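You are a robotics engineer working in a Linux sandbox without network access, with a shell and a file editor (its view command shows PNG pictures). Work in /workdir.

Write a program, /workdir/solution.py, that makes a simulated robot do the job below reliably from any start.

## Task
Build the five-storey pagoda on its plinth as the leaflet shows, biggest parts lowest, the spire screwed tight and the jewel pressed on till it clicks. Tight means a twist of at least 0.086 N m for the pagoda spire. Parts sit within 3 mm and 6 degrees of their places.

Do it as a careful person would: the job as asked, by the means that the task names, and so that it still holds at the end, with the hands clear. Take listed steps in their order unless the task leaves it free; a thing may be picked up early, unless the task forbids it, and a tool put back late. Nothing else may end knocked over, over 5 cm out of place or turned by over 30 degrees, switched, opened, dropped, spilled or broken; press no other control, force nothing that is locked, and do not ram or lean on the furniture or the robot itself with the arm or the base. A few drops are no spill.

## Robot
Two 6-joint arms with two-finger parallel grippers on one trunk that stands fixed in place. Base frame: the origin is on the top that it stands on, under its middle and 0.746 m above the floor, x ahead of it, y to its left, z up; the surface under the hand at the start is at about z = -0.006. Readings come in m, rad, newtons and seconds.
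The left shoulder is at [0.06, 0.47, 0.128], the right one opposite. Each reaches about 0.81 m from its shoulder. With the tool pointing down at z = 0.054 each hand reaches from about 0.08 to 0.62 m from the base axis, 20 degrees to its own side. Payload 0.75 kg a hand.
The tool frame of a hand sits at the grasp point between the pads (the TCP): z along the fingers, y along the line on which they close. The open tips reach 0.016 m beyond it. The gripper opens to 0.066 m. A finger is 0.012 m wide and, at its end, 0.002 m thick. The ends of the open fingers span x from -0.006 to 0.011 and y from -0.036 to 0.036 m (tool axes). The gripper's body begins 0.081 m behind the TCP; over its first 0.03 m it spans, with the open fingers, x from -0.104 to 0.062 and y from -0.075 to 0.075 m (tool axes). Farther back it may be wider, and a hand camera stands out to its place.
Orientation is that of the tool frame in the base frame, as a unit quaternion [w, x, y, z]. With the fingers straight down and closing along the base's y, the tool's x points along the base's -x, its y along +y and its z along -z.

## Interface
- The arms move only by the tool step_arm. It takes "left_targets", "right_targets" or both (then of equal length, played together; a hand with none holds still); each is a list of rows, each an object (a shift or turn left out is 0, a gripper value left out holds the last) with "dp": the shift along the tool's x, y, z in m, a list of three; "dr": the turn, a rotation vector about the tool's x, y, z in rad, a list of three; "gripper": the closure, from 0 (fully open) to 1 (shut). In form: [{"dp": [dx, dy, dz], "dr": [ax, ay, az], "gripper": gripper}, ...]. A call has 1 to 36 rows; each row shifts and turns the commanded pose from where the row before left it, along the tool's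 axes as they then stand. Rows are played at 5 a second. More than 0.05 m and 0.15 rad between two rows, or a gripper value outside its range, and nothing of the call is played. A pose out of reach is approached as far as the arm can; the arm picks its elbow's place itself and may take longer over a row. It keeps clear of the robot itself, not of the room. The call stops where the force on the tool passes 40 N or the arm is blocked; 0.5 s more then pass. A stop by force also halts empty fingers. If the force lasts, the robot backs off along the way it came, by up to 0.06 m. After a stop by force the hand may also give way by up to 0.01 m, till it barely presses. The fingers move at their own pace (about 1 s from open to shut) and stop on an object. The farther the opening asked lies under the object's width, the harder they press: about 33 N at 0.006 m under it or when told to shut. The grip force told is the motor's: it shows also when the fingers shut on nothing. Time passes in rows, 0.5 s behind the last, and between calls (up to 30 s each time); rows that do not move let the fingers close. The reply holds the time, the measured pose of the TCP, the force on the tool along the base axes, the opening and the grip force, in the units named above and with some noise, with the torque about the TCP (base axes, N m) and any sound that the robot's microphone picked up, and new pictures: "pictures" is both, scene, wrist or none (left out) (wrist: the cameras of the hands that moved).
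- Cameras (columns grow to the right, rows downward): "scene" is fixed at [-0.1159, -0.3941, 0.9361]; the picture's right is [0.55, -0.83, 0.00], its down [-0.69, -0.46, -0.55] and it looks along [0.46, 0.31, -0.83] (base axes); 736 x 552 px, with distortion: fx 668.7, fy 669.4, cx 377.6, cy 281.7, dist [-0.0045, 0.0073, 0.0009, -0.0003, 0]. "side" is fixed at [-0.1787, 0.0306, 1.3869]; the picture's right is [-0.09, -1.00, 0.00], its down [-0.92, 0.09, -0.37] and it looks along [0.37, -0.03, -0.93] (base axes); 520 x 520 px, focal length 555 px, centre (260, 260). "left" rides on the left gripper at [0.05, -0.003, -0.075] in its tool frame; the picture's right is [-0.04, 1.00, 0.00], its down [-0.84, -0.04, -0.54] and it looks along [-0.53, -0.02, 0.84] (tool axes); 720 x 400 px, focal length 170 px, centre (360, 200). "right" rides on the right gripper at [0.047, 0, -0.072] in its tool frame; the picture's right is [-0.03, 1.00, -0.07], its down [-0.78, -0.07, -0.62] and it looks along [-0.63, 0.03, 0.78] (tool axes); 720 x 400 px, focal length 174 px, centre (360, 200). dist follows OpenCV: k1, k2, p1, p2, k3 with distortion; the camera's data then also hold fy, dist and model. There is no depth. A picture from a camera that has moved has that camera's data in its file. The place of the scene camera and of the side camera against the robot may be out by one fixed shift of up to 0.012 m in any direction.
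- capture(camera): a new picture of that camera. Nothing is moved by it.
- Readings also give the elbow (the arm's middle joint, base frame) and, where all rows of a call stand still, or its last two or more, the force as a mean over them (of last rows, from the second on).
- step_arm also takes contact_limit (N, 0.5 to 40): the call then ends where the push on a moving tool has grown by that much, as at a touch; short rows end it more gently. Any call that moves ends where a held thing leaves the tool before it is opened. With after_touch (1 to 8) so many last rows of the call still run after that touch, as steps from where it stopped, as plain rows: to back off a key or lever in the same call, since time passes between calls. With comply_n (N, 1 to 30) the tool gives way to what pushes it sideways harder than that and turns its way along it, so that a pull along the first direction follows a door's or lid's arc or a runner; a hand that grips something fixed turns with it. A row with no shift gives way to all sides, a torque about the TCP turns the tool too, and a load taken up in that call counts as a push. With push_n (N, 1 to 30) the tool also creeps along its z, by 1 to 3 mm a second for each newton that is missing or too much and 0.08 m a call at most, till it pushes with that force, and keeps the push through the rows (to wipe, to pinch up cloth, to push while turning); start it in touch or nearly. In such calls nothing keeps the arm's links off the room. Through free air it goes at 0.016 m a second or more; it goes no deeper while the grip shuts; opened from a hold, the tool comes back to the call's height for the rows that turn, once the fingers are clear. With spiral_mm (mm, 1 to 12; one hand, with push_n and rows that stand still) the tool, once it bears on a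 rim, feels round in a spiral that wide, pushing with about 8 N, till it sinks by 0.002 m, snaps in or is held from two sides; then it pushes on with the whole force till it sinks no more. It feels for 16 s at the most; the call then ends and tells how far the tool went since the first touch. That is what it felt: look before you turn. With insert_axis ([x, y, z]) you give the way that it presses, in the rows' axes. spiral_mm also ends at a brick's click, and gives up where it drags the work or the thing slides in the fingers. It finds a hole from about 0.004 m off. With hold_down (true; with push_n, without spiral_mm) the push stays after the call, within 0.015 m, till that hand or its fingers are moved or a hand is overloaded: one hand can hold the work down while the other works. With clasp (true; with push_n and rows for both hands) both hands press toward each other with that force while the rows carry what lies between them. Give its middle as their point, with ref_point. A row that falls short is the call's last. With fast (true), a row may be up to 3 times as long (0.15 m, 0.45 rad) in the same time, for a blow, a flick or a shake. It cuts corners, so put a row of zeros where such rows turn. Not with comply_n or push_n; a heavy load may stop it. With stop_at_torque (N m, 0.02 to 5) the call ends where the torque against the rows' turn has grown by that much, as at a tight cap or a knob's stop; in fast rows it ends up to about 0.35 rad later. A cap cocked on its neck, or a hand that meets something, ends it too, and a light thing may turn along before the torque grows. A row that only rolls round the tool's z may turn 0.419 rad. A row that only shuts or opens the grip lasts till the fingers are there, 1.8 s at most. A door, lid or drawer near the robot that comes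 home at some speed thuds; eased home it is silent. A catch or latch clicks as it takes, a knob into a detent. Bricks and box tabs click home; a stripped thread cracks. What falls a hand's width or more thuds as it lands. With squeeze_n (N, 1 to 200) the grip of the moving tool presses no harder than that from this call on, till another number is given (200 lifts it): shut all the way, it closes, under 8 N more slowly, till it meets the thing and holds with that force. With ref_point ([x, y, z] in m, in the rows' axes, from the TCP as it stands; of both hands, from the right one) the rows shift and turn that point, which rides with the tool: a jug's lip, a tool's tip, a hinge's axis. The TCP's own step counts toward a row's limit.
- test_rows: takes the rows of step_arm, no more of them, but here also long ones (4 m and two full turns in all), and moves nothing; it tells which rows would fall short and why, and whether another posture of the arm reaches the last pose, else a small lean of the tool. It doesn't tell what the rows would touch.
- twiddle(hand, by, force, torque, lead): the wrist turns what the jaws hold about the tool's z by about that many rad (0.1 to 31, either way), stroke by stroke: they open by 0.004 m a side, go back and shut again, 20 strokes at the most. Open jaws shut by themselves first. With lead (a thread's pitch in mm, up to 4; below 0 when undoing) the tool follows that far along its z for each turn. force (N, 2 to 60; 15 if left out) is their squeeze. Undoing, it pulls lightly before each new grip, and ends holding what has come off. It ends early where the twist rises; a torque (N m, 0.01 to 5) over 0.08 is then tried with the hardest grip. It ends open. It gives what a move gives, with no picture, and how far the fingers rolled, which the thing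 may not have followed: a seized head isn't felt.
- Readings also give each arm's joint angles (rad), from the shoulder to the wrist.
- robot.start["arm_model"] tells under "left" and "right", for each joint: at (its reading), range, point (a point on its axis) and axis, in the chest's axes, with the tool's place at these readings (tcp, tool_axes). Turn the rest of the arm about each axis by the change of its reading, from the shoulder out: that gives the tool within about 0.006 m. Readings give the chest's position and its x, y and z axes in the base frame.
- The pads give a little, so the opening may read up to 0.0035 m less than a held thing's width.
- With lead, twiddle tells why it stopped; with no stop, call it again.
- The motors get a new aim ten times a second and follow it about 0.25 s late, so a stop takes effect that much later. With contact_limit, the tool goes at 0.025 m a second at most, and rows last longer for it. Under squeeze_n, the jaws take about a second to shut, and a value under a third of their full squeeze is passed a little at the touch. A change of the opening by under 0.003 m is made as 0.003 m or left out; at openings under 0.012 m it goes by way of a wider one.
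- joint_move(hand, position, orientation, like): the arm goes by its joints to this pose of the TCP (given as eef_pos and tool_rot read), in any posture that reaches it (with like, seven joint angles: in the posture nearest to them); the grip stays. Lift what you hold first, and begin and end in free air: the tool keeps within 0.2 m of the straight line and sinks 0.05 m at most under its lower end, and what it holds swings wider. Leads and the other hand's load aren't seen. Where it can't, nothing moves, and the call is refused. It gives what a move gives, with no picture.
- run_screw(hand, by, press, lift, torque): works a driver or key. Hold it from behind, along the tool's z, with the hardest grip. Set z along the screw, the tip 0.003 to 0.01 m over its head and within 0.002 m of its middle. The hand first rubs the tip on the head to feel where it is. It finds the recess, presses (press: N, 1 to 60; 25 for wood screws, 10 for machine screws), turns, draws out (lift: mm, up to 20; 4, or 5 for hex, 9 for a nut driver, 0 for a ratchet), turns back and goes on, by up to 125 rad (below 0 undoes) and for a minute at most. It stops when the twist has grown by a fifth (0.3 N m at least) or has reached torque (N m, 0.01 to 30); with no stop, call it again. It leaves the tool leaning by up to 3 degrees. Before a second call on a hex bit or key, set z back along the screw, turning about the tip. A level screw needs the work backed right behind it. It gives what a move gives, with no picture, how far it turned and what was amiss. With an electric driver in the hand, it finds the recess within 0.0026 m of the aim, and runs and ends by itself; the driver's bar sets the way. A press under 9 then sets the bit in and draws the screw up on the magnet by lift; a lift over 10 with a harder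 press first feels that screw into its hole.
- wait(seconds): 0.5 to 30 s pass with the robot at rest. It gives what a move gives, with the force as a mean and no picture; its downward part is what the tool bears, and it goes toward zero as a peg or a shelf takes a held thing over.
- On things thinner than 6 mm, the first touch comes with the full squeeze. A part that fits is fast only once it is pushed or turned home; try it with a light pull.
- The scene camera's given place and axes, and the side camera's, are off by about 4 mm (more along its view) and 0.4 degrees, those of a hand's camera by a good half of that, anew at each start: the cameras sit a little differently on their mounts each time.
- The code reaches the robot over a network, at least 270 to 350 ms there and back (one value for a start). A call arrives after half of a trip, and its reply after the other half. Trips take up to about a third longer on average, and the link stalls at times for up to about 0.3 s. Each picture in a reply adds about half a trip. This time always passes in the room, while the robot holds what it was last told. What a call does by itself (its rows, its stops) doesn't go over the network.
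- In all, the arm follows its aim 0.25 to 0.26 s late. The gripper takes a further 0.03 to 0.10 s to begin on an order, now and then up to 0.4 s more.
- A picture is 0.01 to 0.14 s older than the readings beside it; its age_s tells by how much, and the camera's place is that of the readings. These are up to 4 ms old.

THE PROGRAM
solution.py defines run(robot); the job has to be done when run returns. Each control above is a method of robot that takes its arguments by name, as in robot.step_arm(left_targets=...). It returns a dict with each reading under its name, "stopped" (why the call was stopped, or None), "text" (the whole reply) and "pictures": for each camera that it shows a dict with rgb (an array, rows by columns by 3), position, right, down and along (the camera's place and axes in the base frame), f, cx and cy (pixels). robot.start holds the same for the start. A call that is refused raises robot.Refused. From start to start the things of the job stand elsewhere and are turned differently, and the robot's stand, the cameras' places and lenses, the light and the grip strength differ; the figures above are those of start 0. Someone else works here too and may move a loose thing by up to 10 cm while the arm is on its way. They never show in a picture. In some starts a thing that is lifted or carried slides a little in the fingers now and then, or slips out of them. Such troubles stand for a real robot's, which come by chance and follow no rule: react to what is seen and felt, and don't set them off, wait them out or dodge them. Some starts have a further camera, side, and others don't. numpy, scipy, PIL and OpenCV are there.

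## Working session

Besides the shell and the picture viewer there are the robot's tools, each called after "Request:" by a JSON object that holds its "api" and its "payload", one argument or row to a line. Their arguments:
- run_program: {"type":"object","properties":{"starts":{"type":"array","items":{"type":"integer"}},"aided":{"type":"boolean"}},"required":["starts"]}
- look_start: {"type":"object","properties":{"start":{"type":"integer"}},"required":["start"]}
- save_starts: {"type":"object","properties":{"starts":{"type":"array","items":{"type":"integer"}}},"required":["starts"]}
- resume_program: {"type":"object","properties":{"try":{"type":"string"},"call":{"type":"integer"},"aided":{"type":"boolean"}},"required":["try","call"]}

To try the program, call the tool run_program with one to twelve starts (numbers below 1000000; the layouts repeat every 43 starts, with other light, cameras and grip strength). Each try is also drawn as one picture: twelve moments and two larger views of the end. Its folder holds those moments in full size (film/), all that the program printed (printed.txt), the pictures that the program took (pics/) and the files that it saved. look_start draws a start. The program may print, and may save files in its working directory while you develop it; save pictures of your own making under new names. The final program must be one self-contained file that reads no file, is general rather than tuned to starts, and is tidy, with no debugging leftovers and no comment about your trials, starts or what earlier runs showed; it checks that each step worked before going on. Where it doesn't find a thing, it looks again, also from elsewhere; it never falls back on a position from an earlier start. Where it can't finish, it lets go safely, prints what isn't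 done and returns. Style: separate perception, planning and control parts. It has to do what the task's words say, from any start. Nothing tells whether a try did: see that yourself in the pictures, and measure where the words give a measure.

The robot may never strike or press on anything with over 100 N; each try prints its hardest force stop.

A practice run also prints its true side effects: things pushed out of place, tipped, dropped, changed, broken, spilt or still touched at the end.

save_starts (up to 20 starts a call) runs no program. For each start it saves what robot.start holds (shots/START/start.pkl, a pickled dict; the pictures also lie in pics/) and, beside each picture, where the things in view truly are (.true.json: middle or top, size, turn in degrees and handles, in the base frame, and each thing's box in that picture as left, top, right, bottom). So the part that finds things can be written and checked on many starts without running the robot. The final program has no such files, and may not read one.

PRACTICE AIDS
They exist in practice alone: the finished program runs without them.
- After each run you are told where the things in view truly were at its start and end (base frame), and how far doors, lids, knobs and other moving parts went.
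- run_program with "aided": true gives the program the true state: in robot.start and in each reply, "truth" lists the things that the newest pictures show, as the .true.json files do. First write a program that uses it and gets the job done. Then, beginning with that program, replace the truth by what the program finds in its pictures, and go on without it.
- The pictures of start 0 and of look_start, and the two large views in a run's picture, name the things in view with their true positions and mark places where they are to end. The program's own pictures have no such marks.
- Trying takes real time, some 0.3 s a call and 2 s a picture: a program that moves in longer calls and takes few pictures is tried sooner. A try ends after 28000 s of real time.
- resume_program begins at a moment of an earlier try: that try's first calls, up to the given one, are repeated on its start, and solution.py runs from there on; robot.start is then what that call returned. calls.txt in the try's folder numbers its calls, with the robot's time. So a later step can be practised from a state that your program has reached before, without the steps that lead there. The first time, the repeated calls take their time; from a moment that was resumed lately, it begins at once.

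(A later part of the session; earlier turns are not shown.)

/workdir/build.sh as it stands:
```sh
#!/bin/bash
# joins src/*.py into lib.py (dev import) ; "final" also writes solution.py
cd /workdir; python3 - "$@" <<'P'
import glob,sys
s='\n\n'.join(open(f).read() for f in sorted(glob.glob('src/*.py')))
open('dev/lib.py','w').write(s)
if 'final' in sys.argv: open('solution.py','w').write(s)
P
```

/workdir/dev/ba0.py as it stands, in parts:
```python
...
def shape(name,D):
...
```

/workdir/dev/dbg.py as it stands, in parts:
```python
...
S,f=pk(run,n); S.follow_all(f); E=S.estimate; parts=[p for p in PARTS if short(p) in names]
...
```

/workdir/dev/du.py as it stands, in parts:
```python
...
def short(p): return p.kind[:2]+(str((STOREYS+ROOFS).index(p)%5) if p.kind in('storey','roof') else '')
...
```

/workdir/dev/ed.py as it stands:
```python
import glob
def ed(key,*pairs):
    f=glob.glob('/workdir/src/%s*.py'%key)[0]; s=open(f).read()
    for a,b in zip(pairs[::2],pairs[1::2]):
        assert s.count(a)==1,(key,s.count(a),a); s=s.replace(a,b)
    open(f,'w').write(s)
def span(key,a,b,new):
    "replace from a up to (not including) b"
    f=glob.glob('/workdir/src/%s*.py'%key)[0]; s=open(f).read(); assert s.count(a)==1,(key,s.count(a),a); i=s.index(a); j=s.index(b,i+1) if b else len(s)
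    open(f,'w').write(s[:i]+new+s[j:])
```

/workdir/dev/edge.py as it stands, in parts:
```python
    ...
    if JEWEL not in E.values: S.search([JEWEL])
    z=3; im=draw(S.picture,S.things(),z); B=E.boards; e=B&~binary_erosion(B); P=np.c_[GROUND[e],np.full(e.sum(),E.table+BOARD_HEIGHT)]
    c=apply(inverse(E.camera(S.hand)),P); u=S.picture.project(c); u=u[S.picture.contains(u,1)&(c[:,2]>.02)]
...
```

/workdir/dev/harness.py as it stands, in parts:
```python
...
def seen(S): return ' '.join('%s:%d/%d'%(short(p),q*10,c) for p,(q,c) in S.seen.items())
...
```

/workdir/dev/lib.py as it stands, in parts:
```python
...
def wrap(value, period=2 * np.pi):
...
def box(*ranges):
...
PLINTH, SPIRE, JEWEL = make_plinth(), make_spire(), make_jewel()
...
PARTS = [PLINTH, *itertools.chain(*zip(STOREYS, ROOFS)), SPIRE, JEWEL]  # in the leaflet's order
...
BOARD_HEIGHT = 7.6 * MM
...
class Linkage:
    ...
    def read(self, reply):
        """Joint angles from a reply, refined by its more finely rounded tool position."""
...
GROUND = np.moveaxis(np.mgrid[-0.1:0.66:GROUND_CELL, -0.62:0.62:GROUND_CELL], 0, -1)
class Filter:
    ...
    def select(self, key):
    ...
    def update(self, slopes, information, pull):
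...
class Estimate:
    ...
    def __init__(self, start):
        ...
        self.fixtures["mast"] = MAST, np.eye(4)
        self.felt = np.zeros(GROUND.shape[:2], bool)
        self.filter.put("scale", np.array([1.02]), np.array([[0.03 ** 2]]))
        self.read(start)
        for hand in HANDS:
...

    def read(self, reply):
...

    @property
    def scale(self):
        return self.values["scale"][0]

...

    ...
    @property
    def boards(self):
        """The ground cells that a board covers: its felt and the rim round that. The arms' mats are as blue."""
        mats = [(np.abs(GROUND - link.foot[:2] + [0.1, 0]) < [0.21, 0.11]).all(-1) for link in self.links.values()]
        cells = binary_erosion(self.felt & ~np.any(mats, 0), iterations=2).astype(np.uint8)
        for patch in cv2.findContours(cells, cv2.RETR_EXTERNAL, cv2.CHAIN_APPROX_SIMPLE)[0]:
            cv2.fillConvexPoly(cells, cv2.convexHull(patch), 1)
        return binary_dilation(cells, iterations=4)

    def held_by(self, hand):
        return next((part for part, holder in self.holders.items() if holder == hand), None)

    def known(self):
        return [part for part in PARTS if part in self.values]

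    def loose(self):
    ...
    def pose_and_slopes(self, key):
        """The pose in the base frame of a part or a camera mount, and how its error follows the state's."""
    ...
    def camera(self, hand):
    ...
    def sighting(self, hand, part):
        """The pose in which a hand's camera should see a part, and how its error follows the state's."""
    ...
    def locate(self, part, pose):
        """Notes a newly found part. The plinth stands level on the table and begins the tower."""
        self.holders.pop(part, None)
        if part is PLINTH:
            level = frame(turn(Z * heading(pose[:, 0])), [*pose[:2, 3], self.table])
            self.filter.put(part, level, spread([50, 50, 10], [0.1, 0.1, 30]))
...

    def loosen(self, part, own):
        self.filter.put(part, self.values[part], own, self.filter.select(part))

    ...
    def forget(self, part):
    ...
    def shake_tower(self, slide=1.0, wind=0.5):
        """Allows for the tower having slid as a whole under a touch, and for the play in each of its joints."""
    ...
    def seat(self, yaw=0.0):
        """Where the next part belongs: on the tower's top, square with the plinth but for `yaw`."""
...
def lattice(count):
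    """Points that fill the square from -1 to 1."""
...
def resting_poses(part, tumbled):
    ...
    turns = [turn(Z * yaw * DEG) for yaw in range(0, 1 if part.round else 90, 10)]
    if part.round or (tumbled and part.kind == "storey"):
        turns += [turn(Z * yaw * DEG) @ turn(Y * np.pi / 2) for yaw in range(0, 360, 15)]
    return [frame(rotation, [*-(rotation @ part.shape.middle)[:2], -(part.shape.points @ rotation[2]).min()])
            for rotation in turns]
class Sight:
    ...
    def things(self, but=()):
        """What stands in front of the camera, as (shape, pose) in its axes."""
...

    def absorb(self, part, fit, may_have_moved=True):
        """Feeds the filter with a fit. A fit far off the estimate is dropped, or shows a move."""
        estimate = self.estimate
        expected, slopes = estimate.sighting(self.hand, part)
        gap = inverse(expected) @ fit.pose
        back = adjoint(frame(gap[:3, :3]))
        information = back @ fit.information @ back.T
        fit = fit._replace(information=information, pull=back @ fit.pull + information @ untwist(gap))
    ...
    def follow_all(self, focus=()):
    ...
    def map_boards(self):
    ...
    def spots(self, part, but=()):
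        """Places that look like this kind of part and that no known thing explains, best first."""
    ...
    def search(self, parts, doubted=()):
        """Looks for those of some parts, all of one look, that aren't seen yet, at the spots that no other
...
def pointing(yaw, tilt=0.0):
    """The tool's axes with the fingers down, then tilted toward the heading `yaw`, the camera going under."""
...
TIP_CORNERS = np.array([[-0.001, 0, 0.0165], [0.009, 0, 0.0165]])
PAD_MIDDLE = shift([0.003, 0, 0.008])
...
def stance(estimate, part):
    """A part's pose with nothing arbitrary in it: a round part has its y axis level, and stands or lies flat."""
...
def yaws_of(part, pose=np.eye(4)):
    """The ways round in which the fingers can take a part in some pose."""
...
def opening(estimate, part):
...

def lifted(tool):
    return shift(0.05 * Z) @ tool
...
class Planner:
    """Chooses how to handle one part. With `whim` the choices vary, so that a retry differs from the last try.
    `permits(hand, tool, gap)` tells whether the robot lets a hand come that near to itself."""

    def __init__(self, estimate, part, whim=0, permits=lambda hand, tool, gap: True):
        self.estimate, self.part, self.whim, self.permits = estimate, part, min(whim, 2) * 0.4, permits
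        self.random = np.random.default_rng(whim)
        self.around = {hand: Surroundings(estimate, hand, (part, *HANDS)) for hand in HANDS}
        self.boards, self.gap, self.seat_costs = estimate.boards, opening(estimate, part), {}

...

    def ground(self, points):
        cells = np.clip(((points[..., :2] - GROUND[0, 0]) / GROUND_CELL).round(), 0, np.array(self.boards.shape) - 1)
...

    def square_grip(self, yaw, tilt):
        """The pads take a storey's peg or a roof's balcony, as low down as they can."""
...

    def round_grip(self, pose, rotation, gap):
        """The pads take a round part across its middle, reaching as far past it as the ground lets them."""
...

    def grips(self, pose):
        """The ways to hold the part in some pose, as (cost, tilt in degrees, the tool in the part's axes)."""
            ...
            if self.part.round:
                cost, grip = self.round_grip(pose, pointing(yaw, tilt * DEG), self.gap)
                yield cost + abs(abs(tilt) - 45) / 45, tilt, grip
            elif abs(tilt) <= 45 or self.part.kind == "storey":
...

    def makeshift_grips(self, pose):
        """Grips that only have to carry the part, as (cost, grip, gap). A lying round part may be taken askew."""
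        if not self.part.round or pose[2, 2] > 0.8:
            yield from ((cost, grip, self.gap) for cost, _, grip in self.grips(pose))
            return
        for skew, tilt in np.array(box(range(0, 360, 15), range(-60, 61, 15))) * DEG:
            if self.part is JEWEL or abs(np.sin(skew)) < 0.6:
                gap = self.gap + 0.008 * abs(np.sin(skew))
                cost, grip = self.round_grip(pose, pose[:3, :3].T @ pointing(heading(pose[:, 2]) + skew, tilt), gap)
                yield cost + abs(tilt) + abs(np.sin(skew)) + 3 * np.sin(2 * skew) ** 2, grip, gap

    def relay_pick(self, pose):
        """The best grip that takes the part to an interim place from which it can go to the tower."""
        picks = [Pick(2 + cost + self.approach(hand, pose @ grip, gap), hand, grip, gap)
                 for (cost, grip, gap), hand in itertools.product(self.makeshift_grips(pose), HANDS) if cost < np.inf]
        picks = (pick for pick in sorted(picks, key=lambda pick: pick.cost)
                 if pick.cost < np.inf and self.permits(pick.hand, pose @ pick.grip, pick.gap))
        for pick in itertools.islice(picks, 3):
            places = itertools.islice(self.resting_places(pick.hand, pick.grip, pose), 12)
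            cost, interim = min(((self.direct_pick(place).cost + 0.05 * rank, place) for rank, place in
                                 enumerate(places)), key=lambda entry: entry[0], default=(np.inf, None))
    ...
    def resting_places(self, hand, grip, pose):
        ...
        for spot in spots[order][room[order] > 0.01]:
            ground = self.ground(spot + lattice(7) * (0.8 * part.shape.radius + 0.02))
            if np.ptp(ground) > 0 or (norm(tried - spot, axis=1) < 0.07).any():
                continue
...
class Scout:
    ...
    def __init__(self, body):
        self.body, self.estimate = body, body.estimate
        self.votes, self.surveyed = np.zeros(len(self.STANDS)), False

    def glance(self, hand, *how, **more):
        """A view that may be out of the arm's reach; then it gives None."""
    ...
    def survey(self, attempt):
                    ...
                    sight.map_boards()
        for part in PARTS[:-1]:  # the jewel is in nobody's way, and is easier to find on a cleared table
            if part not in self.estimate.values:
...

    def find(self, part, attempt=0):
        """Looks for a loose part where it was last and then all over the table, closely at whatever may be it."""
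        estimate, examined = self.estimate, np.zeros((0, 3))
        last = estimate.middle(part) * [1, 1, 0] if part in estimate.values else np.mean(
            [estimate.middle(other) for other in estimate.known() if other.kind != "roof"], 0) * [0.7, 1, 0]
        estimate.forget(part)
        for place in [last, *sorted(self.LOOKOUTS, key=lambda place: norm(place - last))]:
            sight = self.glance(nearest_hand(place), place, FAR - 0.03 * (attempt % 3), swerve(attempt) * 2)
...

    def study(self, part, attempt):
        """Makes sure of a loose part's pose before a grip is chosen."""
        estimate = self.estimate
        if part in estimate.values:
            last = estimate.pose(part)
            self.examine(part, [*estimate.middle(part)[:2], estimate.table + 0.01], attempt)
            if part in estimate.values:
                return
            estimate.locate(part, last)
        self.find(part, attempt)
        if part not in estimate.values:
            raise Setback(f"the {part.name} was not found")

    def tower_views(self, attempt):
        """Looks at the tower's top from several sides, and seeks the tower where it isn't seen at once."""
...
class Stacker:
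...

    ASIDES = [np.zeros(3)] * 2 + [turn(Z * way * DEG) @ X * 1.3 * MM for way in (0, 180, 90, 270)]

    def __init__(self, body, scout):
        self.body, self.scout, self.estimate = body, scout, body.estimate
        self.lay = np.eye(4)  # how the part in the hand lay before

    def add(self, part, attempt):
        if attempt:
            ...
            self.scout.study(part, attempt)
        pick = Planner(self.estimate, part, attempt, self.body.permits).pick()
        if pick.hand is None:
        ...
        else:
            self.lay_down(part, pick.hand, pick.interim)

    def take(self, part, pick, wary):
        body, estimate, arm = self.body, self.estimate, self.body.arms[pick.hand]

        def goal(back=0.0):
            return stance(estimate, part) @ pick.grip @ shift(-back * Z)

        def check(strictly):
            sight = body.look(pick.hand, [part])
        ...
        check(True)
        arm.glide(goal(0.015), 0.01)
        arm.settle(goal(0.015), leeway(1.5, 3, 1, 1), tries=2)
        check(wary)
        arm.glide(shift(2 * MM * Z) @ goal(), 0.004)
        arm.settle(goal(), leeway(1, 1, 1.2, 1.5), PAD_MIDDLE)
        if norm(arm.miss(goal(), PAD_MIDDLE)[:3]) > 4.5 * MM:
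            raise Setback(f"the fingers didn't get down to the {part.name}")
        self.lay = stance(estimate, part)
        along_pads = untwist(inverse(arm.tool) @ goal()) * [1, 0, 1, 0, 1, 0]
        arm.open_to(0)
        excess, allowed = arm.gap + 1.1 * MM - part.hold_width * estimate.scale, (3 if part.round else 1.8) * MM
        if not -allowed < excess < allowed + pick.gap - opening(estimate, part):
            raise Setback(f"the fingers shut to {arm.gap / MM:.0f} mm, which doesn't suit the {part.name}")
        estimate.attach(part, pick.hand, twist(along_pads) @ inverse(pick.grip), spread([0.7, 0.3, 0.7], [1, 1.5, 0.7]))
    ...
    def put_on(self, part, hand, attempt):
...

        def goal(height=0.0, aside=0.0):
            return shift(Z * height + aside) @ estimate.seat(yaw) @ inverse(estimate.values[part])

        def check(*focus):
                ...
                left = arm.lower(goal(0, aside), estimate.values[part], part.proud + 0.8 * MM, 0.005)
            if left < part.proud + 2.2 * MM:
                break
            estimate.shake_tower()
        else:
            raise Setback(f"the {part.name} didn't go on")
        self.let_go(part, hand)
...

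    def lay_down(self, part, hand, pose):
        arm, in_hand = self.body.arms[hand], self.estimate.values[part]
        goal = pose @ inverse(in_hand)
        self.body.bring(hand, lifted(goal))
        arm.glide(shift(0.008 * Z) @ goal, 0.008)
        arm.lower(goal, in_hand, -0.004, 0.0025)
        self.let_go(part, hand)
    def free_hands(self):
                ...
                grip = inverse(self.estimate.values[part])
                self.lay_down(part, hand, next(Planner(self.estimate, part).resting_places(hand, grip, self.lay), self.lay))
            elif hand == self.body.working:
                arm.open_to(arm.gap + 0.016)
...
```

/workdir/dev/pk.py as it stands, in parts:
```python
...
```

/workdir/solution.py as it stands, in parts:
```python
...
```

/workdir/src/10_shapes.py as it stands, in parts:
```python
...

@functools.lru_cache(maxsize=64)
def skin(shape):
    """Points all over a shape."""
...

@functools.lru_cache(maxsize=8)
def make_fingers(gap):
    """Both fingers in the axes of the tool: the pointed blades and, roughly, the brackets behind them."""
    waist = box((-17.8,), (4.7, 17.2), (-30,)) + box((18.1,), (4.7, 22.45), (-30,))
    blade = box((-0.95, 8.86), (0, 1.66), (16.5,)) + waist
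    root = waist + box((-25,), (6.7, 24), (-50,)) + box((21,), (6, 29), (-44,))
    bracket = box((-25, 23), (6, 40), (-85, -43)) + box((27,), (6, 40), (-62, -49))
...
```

```bash
cd /workdir && cp -r src dev/src_037 && sed -n 1,30p src/00_geometry.py && grep -n "^def " src/00_geometry.py | cut -d: -f2 | tr '\n' ' ' && cd dev && python3 - <<'E'
from ed import *
span('30','    @property\n    def boards','    def held_by','''    def boards(self):
        """The boards as shapes: each patch of felt with the rim round it. The arms' mats are as blue."""
        mats = np.any([(np.abs(GROUND - link.foot[:2] + [0.1, 0]) < [0.21, 0.12]).all(-1)
                       for link in self.links.values()], 0)
        (patches, count), shapes = label(binary_erosion(self.felt, iterations=2)), []
        for patch in (patches == 1 + index for index in range(count)):
            if patch.sum() > 30 and mats[patch].mean() < 0.5:
                outline = cv2.convexHull(np.float32(GROUND[patch]))
                rim = np.array(box((-8, 8), (-8, 8), (-20, 0))) @ turn(-Z * cv2.minAreaRect(outline)[2] * DEG)
                top = np.insert(outline, 2, self.table + BOARD_HEIGHT, axis=2) / MM
                shapes.append(Shape([((top + rim).reshape(-1, 3), FELT)]))
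        return shapes

''')
ed('30','''    def loosen(self, part, own):''','''    def rest(self, part):
        """Draws a small part, whose distance pictures tell poorly, onto the table or the board that it lies on."""
        pose, slopes = self.pose_and_slopes(part)
        rise = pose[2, :3] @ (adjoint(shift(-part.shape.middle)) @ slopes)[:3] - self.filter.select(PLINTH)[2]
        ground = self.table + BOARD_HEIGHT * (distance_to(self.boards(), [[*self.middle(part)[:2], self.table]]) < 0.003)
        gap = ground - apply(pose @ self.sized, part.shape.points)[:, 2].min()
        if abs(gap) < 5 * MM:
            self.filter.update(rise[None], np.eye(1) / (0.4 * MM) ** 2, gap / (0.4 * MM) ** 2)

    def loosen(self, part, own):''',
'''        self.felt = np.zeros(GROUND.shape[:2], bool)
''','''        self.felt = np.zeros(GROUND.shape[:2], bool)
        self.conviction = {}  # by how much a part has fitted better than it would end for end
''',
'''        self.holders.pop(part, None)
        if part is PLINTH:''','''        self.holders.pop(part, None)
        self.conviction[part] = 0.0
        if part is PLINTH:''')
ed('10','''@functools.lru_cache(maxsize=64)
def skin''','''def distance_to(shapes, points):
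    return np.min([np.ones(len(points)), *(shape.distance(np.array(points)) for shape in shapes)], 0)


@functools.lru_cache(maxsize=64)
def skin''')
ed('35','''        estimate = self.estimate
        expected, slopes = estimate.sighting(self.hand, part)
        gap = inverse''','''        estimate = self.estimate
        if part is JEWEL and part in estimate.loose():
            fit = self.right_way_round(part, fit)
        expected, slopes = estimate.sighting(self.hand, part)
        gap = inverse''',
'''    def absorb(self''','''    def right_way_round(self, part, fit):
        """For a part whose ends look much alike: the fit, or its reverse if the views so far speak for that."""
        estimate, middle = self.estimate, shift(0.9 * part.shape.middle)
        reverse = self.fit(part, fit.pose @ middle @ spin(X * np.pi) @ inverse(middle),
                           adjoint(middle) @ spread(2, 5) @ adjoint(middle).T, self.things([part]))
        estimate.conviction[part] += fit.quality - (reverse.quality if reverse else 0.55)
        if estimate.conviction[part] > -0.08:
            return fit
        estimate.locate(part, estimate.camera(self.hand) @ reverse.pose)
        return reverse

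    def absorb(self''',
'''    if part.round or (tumbled and part.kind == "storey"):
        turns += [turn(Z * yaw * DEG) @ turn(Y * np.pi / 2) for yaw in range(0, 360, 15)]
''','''    slopes = (90,) if part.round else (90, 122) if tumbled and part.kind == "storey" else ()
    turns += [turn(Z * yaw * DEG) @ turn(Y * slope * DEG) for yaw, slope in box(range(0, 360, 15), slopes)]
''')
span('45','    def ground(self','    def square_grip','')
ed('45','estimate.boards,','estimate.boards(),')
span('45','    def round_grip','    def grips(self','''    def snagging(self, blades):
        """How likely the fingers are to come down on a board, or where they have been stopped before."""
        nearness = 0.0025 - distance_to(self.boards, blades + 0.002 * Z).min()
        before = [norm(blades - snag, axis=1).min() for snag in self.snags]
        return 2 * np.clip(nearness / MM, 0, 6) + 2 * np.exp(-np.square(before) / 0.004 ** 2).sum()

    def round_grip(self, pose, rotation, height, gap):
        """The pads take a round part across its axis at some height, reaching as far past it as the ground lets them."""
        underside = apply(pose @ self.estimate.sized, self.part.shape.points)[:, 2].min()
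        choices, forward = [(np.inf, None)], pose[:3, :3] @ rotation[:, 2]
        for aside in 0, -2.5 * MM, 2.5 * MM:
            grip = frame(rotation, Z * height * self.estimate.scale) @ shift(X * aside - TIP_CORNERS.mean(0))
            blades = apply(pose @ grip, blade_ends(gap))
            deepest = min(5.5 * MM, (blades[:, 2].min() - underside - 0.5 * MM) / max(0.2, -forward[2]))
            choices += [(4 * MM / bite + bool(aside) + self.snagging(blades + bite * forward), grip @ shift(Z * bite))
                        for bite in np.arange(deepest, 2 * MM, -MM)]
        return min(choices, key=lambda entry: entry[0])

''')
ed('45','''                cost, grip = self.round_grip(pose, pointing(yaw, tilt * DEG), self.gap)
''','''                height = (self.part.hold_low + self.part.hold_high) / 2
                cost, grip = self.round_grip(pose, pointing(yaw, tilt * DEG), height, self.gap)
''',
'''def lifted(tool):''','''@functools.lru_cache(maxsize=32)
def blade_ends(gap):
    """Points on the last two centimetres of the fingers, in the tool's axes."""
    fingers = make_fingers(gap)
    tips, waists = np.reshape(np.compress(fingers.materials == FINGER, np.array(fingers.corners, object)).tolist(),
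                              (2, 2, 2, 2, 3)).transpose(1, 2, 0, 3, 4)
    return np.linspace(np.linspace(*tips, 4), np.linspace(*waists, 4), 12)[:6].reshape(-1, 3)


def lifted(tool):''',
'''    `permits(hand, tool, gap)` tells whether the robot lets a hand come that near to itself."""

    def __init__(self, estimate, part, whim=0, permits=lambda hand, tool, gap: True):
        self.estimate, self.part, self.whim, self.permits = estimate, part, min(whim, 2) * 0.4, permits
        self.random = np.random.default_rng(whim)
''','''    `permits(hand, tool, gap)` tells whether the robot lets a hand come that near to itself, and `snags` are
    places at which a fingertip may have been stopped."""

    def __init__(self, estimate, part, whim=0, permits=lambda hand, tool, gap: True, snags=()):
        self.estimate, self.part, self.permits, self.snags = estimate, part, permits, snags
        self.whim, self.random = min(whim, 2) * 0.4, np.random.default_rng(whim)
''',
'''            ground = self.ground(spot + lattice(7) * (0.8 * part.shape.radius + 0.02))
''','''            patch = np.insert(spot + lattice(7) * (0.8 * part.shape.radius + 0.02), 2, self.estimate.table, axis=1)
            ground = self.estimate.table + BOARD_HEIGHT * (distance_to(self.boards, patch) < 0)
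''')
span('45','    def makeshift_grips','    def relay_pick','''    def makeshift_grips(self, pose):
        """Grips that only have to carry the part, as (cost, grip, gap). Of a part that doesn't stand, a storey's
        walls will do, and a round part may be taken askew."""
        part, scale = self.part, self.estimate.scale
        if pose[2, 2] > 0.8:
            yield from ((cost, grip, self.gap) for cost, _, grip in self.grips(pose))
        elif part.kind == "storey":
            for yaw, tilt in box(yaws_of(part), np.arange(-165, 180, 15) * DEG):
                grip = frame(pointing(yaw, tilt), Z * 0.6 * part.seat * scale) @ inverse(PAD_MIDDLE)
                yield 2 * angle((pose @ grip)[:3, 2], -Z), grip, min(FULL_GAP, part.width * scale + 0.014)
        else:
            height = part.shape.middle[2] if part is JEWEL else (part.hold_low + part.hold_high) / 2
            for skew, tilt, room in box(np.arange(0, 360, 15) * DEG, np.arange(-60, 61, 15) * DEG, (0.012, 0.005)):
                if part is JEWEL or abs(np.sin(skew)) < 0.6:
                    gap = round(part.hold_width * scale + 0.006 * min(1, 1.5 * abs(np.sin(skew))) + room, 3)
                    rotation = pose[:3, :3].T @ pointing(heading(pose[:, 2]) + skew, tilt)
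                    cost, grip = self.round_grip(pose, rotation, height, gap)
                    yield cost + abs(tilt) + abs(np.sin(skew)) + 3 * np.sin(2 * skew) ** 2 + 0.006 / room, grip, gap

''')
E
cd ..; grep -n "ndimage" src/00*
```

```text
"""Builds the five-storey model pagoda with two arms.

Perception fits 3D models of the parts to the hand cameras' pictures and keeps one Kalman filter over
the parts' poses, their common scale and the arms' reading errors. Planning picks grips, regrips and
paths. Control drives the soft joints, and the job ties the steps together and checks each of them.
Lengths are in metres unless a name or a comment says millimetres.
"""
import functools
import itertools
from collections import Counter, namedtuple

import cv2
import numpy as np
from scipy.ndimage import binary_dilation, binary_erosion, gaussian_filter, maximum_filter
from scipy.spatial import ConvexHull, cKDTree
from scipy.spatial.transform import Rotation

# ======================================================================================================
# Geometry
# ======================================================================================================

MM = 0.001
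DEG = np.pi / 180
X, Y, Z = np.eye(3)
HANDS = ("left", "right")
norm = np.linalg.norm


def turn(vector):
    return cv2.Rodrigues(np.asarray(vector, float))[0]
def turn(vector) def turn_vector(matrix) def frame(rotation=None, place=(0, 0, 0)) def frame_of_axes(axes, place) def shift(vector) def spin(vector) def inverse(pose) def apply(pose, points) def twist(step) def untwist(pose) def cross(a, b) def adjoint(pose) def between(start, end, share) def unit(vector) def heading(vector) def angle(a, b) def wrap(value, period=2 * np.pi) def spread(shift_mm, turn_deg) 14:from scipy.ndimage import binary_dilation, binary_erosion, gaussian_filter, maximum_filter
```

```bash
cd /workdir/dev && python3 - <<'E'
from ed import *
ed('00','binary_dilation, binary_erosion, gaussian_filter, maximum_filter','binary_erosion, gaussian_filter, label, maximum_filter')
span('45','@functools.lru_cache(maxsize=32)','def lifted','')
ed('10','''@functools.lru_cache(maxsize=8)
def make_fingers''','''BLADE_TIP = box((-0.95, 8.86), (0, 1.66), (16.5,))
BLADE_WAIST = box((-17.8,), (4.7, 17.2), (-30,)) + box((18.1,), (4.7, 22.45), (-30,))


@functools.lru_cache(maxsize=32)
def blade_ends(gap):
    """Points on the last two centimetres of both fingers, in the axes of the tool."""
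    tip, waist = (np.linspace(corners[:2], corners[2:], 4) for corners in (BLADE_TIP, BLADE_WAIST))
    points = np.linspace(tip, waist, 12)[:6].reshape(-1, 3) * MM + Y * gap / 2
    return np.vstack([points, points * [1, -1, 1]])


@functools.lru_cache(maxsize=32)
def make_fingers''',
'''    waist = box((-17.8,), (4.7, 17.2), (-30,)) + box((18.1,), (4.7, 22.45), (-30,))
    blade = box((-0.95, 8.86), (0, 1.66), (16.5,)) + waist
    root = waist + box''','''    blade = BLADE_TIP + BLADE_WAIST
    root = BLADE_WAIST + box''')
ed('60','''    ASIDES = [np.zeros(3)] * 2 + [turn(Z * way * DEG) @ X * 1.3 * MM for way in (0, 180, 90, 270)]
''','''    # Where a hole is felt for: ahead and sideways. The camera is least sure along its view.
    ASIDES = np.array([(0, 0), (0, 0), (1.4, 0), (-1.4, 0), (0, 1.2), (0, -1.2), (2.7, 0), (-2.7, 0)]) * MM
''',
'''        self.lay = np.eye(4)  # how the part in the hand lay before
''','''        self.lay = np.eye(4)  # how the part in the hand lay before
        self.snags = []
''',
'self.body.permits).pick()','self.body.permits, self.snags).pick()',
'self.lay_down(part, pick.hand, pick.interim)','self.lay_down(part, pick.hand, pick.interim @ pick.grip)',
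'''        arm.glide(goal(0.015), 0.01)
        arm.settle(goal(0.015), leeway(1.5, 3, 1, 1), tries=2)
        check(wary)
        arm.glide(shift(2 * MM * Z) @ goal(), 0.004)
        arm.settle(goal(), leeway(1, 1, 1.2, 1.5), PAD_MIDDLE)
        if norm(arm.miss(goal(), PAD_MIDDLE)[:3]) > 4.5 * MM:
            raise''','''        arm.glide(goal(0.015), 0.01)
        arm.settle(goal(0.015), leeway(1.5, 3, 1, 1), tries=2)
        check(wary)
        arm.glide(shift(hover * Z) @ goal(), 0.004)
        if part.round:
            arm.settle(shift(hover * Z) @ goal(), leeway(0.8, 2, 1.2, 1.5), PAD_MIDDLE, tries=3)
            arm.lower(goal(), PAD_MIDDLE, MM, 0.0035)
        else:
            arm.settle(goal(), leeway(1, 1, 1.2, 1.5), PAD_MIDDLE)
        if norm(arm.miss(goal(), PAD_MIDDLE)[:3]) > (3 if part.round else 4.5) * MM:
            self.snags += [apply(arm.tool, TIP_CORNERS.mean(0) + Y * side * pick.gap / 2) for side in (-1, 1)]
            arm.glide(shift(0.012 * Z) @ arm.tool, 0.004, free=False)
            raise''',
'''        body, estimate, arm = self.body, self.estimate, self.body.arms[pick.hand]

        def goal(back=0.0):
            return stance(estimate, part) @ pick.grip @ shift(-back * Z)
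''','''        body, estimate, arm = self.body, self.estimate, self.body.arms[pick.hand]
        hover = 0.009 if part.round else 0.002  # the tips feel their way down from here

        def goal(back=0.0):
            return shift(Z * min(back, hover) / 2) @ stance(estimate, part) @ pick.grip @ shift(-back * Z)
''',
'''        if not -allowed < excess < allowed + pick.gap - opening(estimate, part):
''','''        if excess < -allowed or (excess > allowed and pick.interim is None):
''',
'''        def goal(height=0.0, aside=0.0):
            return shift(Z * height + aside) @ estimate.seat(yaw) @ inverse(estimate.values[part])
''','''        def goal(height=0.0, aside=(0, 0)):
            tool = estimate.seat(yaw) @ inverse(estimate.values[part])
            return shift(turn(Z * (heading(tool[:, 1]) - np.pi / 2)) @ [*aside, height]) @ tool
''',
'''            if left < part.proud + 2.2 * MM:
                break
            estimate.shake_tower()
        else:
            raise Setback''','''            if not part.proud + 2.2 * MM < left < peg + 0.004:
                break
            estimate.shake_tower()
        if left > part.proud + 2.2 * MM:
            raise Setback''',
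'''    def lay_down(self, part, hand, pose):
        arm, in_hand = self.body.arms[hand], self.estimate.values[part]
        goal = pose @ inverse(in_hand)
''','''    def lay_down(self, part, hand, goal):
        arm = self.body.arms[hand]
''',
'arm.lower(goal, in_hand, -0.004, 0.0025)','arm.lower(goal, PAD_MIDDLE, -0.004, 0.0025)',
'''                self.lay_down(part, hand, next(Planner(self.estimate, part).resting_places(hand, grip, self.lay), self.lay))
''','''                places = Planner(self.estimate, part).resting_places(hand, grip, self.lay)
                self.lay_down(part, hand, next(places, self.lay) @ grip)
''')
span('60','    def study(','    def tower_views','''    def study(self, part, attempt):
        """Makes sure of a loose part's pose before a grip is chosen."""
        estimate = self.estimate
        last = estimate.middle(part) * [1, 1, 0] if part in estimate.values else None
        if last is not None:
            self.examine(part, last + Z * (estimate.table + 0.01), attempt)
        if part not in estimate.values:
            self.find(part, attempt, last)
        if part not in estimate.values:
            raise Setback(f"the {part.name} was not found")
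        if part is JEWEL:
            estimate.rest(part)

''')
ed('60','def find(self, part, attempt=0):','def find(self, part, attempt=0, last=None):',
'''        last = estimate.middle(part) * [1, 1, 0] if part in estimate.values else np.mean(
            [estimate.middle(other) for other in estimate.known() if other.kind != "roof"], 0) * [0.7, 1, 0]
        estimate.forget(part)
''','''        last = self.kit * [0.7, 1, 0] if last is None else last
''',
'''        for part in PARTS[:-1]:  # the jewel''','''        self.kit = np.mean([self.estimate.middle(part) for part in self.estimate.known() if part.kind != "roof"], 0)
        for part in PARTS[:-1]:  # the jewel''',
'''        self.votes, self.surveyed = np.zeros(len(self.STANDS)), False
''','''        self.votes, self.surveyed = np.zeros(len(self.STANDS)), False
        self.kit = np.zeros(3)  # about where the small parts lay at first
''')
E
cd .. && ./build.sh && cd dev && python3 - <<'E'
import re
s=open('edge.py').read()
s=s.replace("B=E.boards; e=B&~binary_erosion(B); P=np.c_[GROUND[e],np.full(e.sum(),E.table+BOARD_HEIGHT)]","P=np.vstack([np.linspace(a,b,int(norm(a-b)/.002)+2) for s in E.boards() for a,b,_ in s.edges if min(a[2],b[2])>E.table])")
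s=s.replace("    z=3;","    E.rest(JEWEL); z=3;")
open('edge.py','w').write(s)
E
python3 edge.py 037_start48 717 782 037_start72 533 557 037_start54 657 675 037_start51 531 538
```

```text
Traceback (most recent call last):
  File "/workdir/dev/edge.py", line 5, in <module>
    n=int(a); S,f=pk(run,n); S.follow_all(f); E=S.estimate
                             ~~~~~~~~~~~~^^^
  File "/workdir/dev/lib.py", line 933, in follow_all
    self.follow(part, part in focus)
    ~~~~~~~~~~~^^^^^^^^^^^^^^^^^^^^^
  File "/workdir/dev/lib.py", line 926, in follow
    self.absorb(part, fit, may_have_moved)
    ~~~~~~~~~~~^^^^^^^^^^^^^^^^^^^^^^^^^^^
  File "/workdir/dev/lib.py", line 893, in absorb
    fit = self.right_way_round(part, fit)
  File "/workdir/dev/lib.py", line 883, in right_way_round
    estimate.conviction[part] += fit.quality - (reverse.quality if reverse else 0.55)
    ^^^^^^^^^^^^^^^^^^^
AttributeError: 'Estimate' object has no attribute 'conviction'
```

View /workdir/view/s.png

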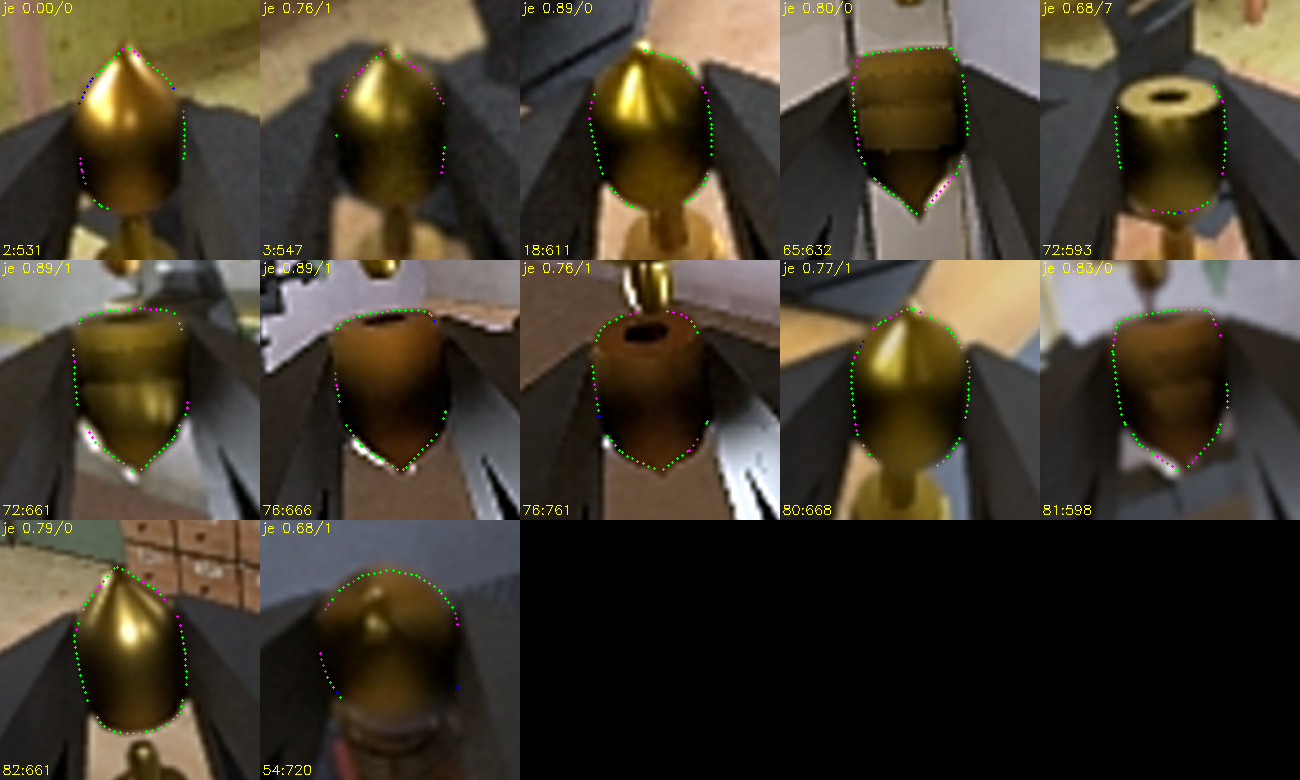

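```bash
cd /workdir/dev && cat >> du.py <<'E'
def _compat(cls,**defaults):
    def ss(s,d): s.__dict__.update({k:f() for k,f in defaults.items()}); s.__dict__.update(d)
    cls.__setstate__=ss
_compat(Estimate,conviction=Counter); _compat(Stacker,snags=list); _compat(Scout,kit=lambda:np.array([.3,-.2,0]))
E
rm -f ../view/s.png; python3 edge.py 037_start48 717 782 037_start72 533 557 037_start54 657 675 037_start51 531 538
```

```text
037_start48 717 table -1.0 jewel over table 6.6
037_start48 782 table -1.0 jewel over table 6.4
037_start72 533 table 1.8 jewel over table 7.3
037_start72 557 table 1.6 jewel over table 7.5
037_start54 657 table -4.5 jewel over table 6.7
037_start54 675 table -4.5 jewel over table 6.6
037_start51 531 table -2.2 jewel over table 6.5
037_start51 538 table -2.3 jewel over table 6.4
```

View /workdir/view/s.png

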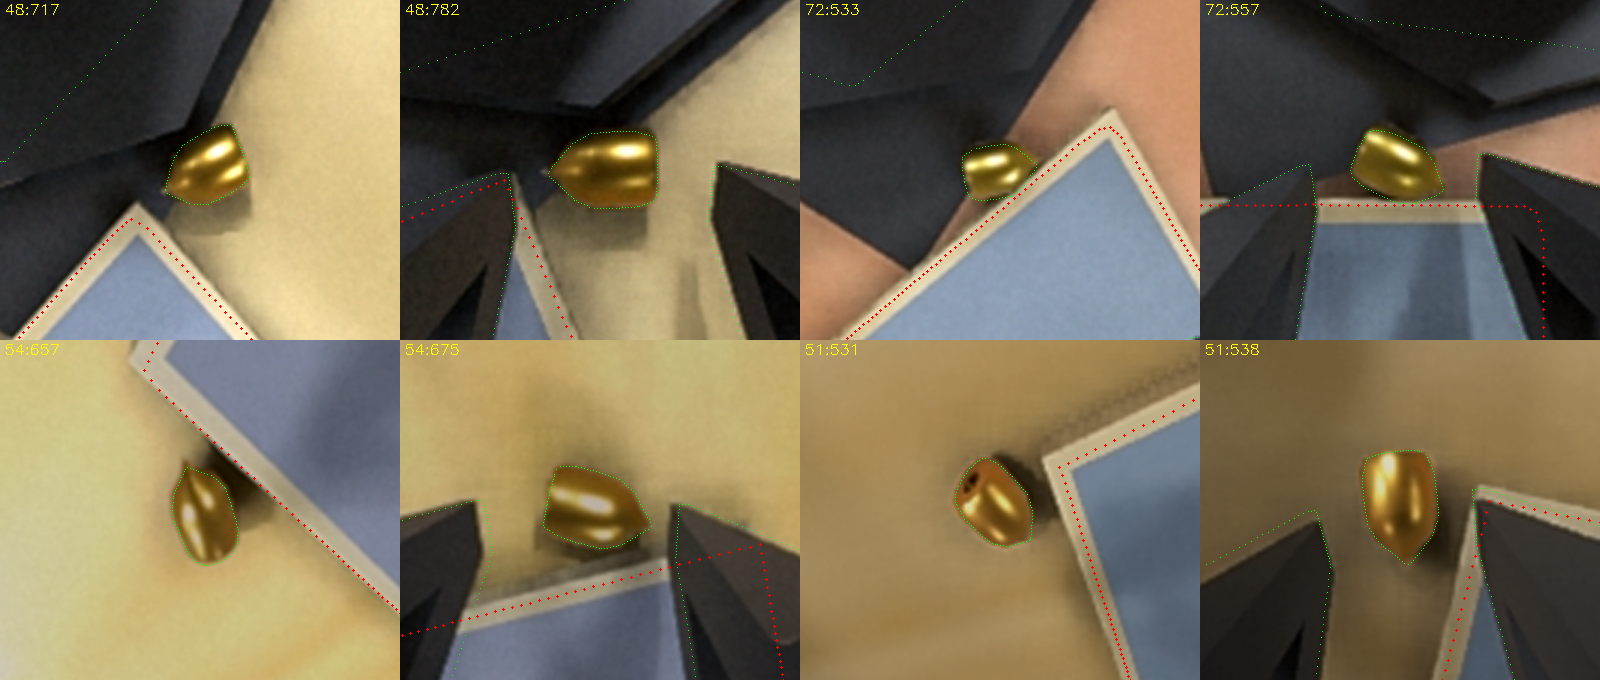

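```bash
cd /workdir/dev && python3 -c "
from ed import *
ed('30','box((-8, 8), (-8, 8), (-20, 0))','square((19.5, -20), (19.5, 0))')" && ../build.sh && cat > pl.py <<'E'
from pk import *
for a in sys.argv[1:]:
    if 'start' in a: run=a; continue
    n,name=a.split(':'); p=[p for p in PARTS if short(p)==name][0]; S,f=pk(run,int(n)); S.follow_all(f); E=S.estimate; t=time.time(); S.search([p]); S.map_boards()
    if p not in S.seen: print(run,a,'unseen'); continue
    if p is JEWEL: E.rest(p)
    t1=time.time(); P=Planner(E,p); k=P.pick(); pose=stance(E,p)
    print(run,a,(E.middle(p)*1e3).round(),'slope %.0f head %.0f q %.2f'%(angle(pose[:3,2],Z)/DEG,heading(pose[:,2])/DEG,S.seen[p][0]),end=' ')
    if k.hand:
        T=pose@k.grip; print('cost %.1f'%k.cost,'gap',round(k.gap*1e3),'skew %.0f tilt %.0f'%(wrap(heading(T[:,1])-np.pi/2-heading(pose[:,2]))/DEG,np.arcsin(-T[2,0])/DEG),'at',apply(inverse(k.grip),p.shape.middle)*1e3,'snag %.1f'%P.snagging(apply(T,blade_ends(k.gap))),k.interim is not None and k.interim[:3,3],end=' ')
    print('%.0f+%.0fs'%(t1-t,time.time()-t1))
E
python3 pl.py 037_start48 717:je 758:je 037_start72 533:je 037_start54 657:je 037_start51 531:je 037_start76 592:je 646:je 037_start81 575:je 037_start47 62:st0 66:st0 70:st0
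```

```text
037_start48 717:je [ 107. -358.    6.] slope 90 head -35 q 0.71 cost 8.6 gap 27 skew -15 tilt 45 at [ 4.22 -0.08 13.46] snag 0.0 [ 0.13 -0.24  0.01] 0+1s
037_start48 758:je [ 108. -358.    5.] slope 90 head -37 q 0.74 cost 8.5 gap 20 skew 165 tilt -30 at [ 3.73  0.08 12.12] snag 0.0 [ 0.11 -0.23  0.01] 0+1s
037_start72 533:je [ 124. -358.    9.] slope 90 head 136 q 0.70 cost 9.7 gap 31 skew -60 tilt -30 at [ 1.68 -0.37 12.11] snag 0.6 [ 0.14 -0.33  0.02] 0+1s
037_start54 657:je [ 308. -415.    2.] slope 90 head 162 q 0.97 cost 6.0 gap 24 skew 105 tilt 0 at [ 3.86  0.5  11.  ] snag 0.0 [ 0.32 -0.35  0.01] 0+1s
037_start51 531:je [ 200. -331.    4.] slope 90 head 19 q 0.87 cost 5.5 gap 31 skew 75 tilt 0 at [ 4.02  0.06 11.  ] snag 0.0 [ 0.23 -0.28  0.01] 0+1s
037_start76 592:je [ 177. -406.    8.] slope 90 head -8 q 0.92 cost 3.2 gap 25 skew 0 tilt -30 at [ 2.08  0.   11.5 ] snag 0.0 False 0+0s
037_start76 646:je [ 220. -339.   16.] slope 90 head 21 q 0.82 cost 2.7 gap 25 skew 0 tilt -30 at [ 2.08  0.   12.5 ] snag 0.0 False 0+0s
037_start81 575:je [ 178. -279.   -0.] slope 90 head 86 q 0.97 cost 2.5 gap 25 skew 0 tilt -30 at [ 2.08  0.   11.5 ] snag 0.0 False 0+0s
037_start47 62:st0 unseen
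037_start47 66:st0 [ 128. -350.   20.] slope 119 head 141 q 0.76 0+0s
037_start47 70:st0 unseen
```

```bash
cd /workdir/dev && rm -f ../view/s.png; python3 dbg.py 037_start47 70 st0 2; python3 dbg.py 037_start47 62 st0 2; python3 - <<'E'
from pk import *
c=[]
for f in sorted(glob.glob('/workdir/runs/037_start47/v*.pk'))[18:75]:
    n=int(f[-6:-3]); S,fo=pk('037_start47',n); E=S.estimate; u=apply(inverse(E.camera(S.hand)),[.128,-.35,.02])
    if n<55 or norm(u)>.36 or not S.picture.contains(S.picture.project(u),20) or np.isfinite(S.picture.cast(S.things()[:2],S.picture.project(u))[0][0]): continue
    S.follow_all(); sp=[s for s in S.spots(STOREYS[0],[STOREYS[0]]) if norm(s[:2]-[.128,-.35])<.04]; S.search([STOREYS[0]]); print(n,round(norm(u),2),[(s[:2]*1e3).round() for s in sp],S.seen.get(STOREYS[0]))
E
```

```text
[ 0.15 -0.54  0.25] -0.0021831469573210427 0.35474348068237305
[ 142.   -350.     22.38]
    st0 q 0.40 n 215 [ 128.2  -361.8    39.33] tilt 119 head 1
    st0 q 0.43 n 220 [ 127.69 -361.17   37.42] tilt 119 head 4
    st0 q 0.69 n 223 [ 125.27 -365.99   40.82] tilt 122 head 18
    st0 q 0.69 n 221 [ 125.31 -365.44   39.97] tilt 121 head 19
  -> None
[ 0.23 -0.44  0.16] -0.001945214159874424 0.35474348068237305
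[ 130.   -352.     22.61]
    st0 q 0.38 n 321 [ 153.78 -369.85   26.92] tilt 90 head 146
    st0 q 0.68 n 291 [ 147.98 -366.22   37.06] tilt 125 head 144
    st0 q 0.68 n 291 [ 147.75 -365.92   37.03] tilt 126 head 145
  -> None
62 0.19 [array([ 130., -352.])] None
64 0.25 [array([ 140., -358.])] (np.float64(0.7195467422096318), np.float64(0.00012885914499263275))
66 0.19 [array([ 136., -356.])] (np.float64(0.7572383073496659), np.float64(0.00010078823128699548))
68 0.25 [array([ 138., -358.])] (np.float64(0.8856304985337242), np.float64(0.0031866692411826195))
70 0.29 [array([ 142., -350.])] None
77 0.28 [array([ 158., -344.])] None
79 0.34 [array([ 134., -350.])] None
127 0.22 [array([ 146., -362.])] None
129 0.18 [array([ 146., -352.])] None
131 0.21 [array([ 144., -362.])] (np.float64(0.927304964539007), np.float64(0.00036940458079814275))
135 0.24 [array([ 142., -350.])] (np.float64(0.8860759493670886), np.float64(0.0003113632337287544))
141 0.33 [array([ 148., -328.])] (np.float64(0.7213822894168468), np.float64(0.0033768928673313914))
144 0.17 [array([ 144., -348.])] None
154 0.32 [] None
```

```bash
cd /workdir
cat solution.py; free -m | head -2; df -h /workdir | tail -1; du -sh runs
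```

```text
import sys; sys.path.insert(0,'/workdir/dev')
from harness import *
def run(robot): go(robot)
               total        used        free      shared  buff/cache   available
Mem:            3984         384        3374          13         474        3600
/dev/vda        252G  7.1G   75G   9% /
4.8G	runs
```

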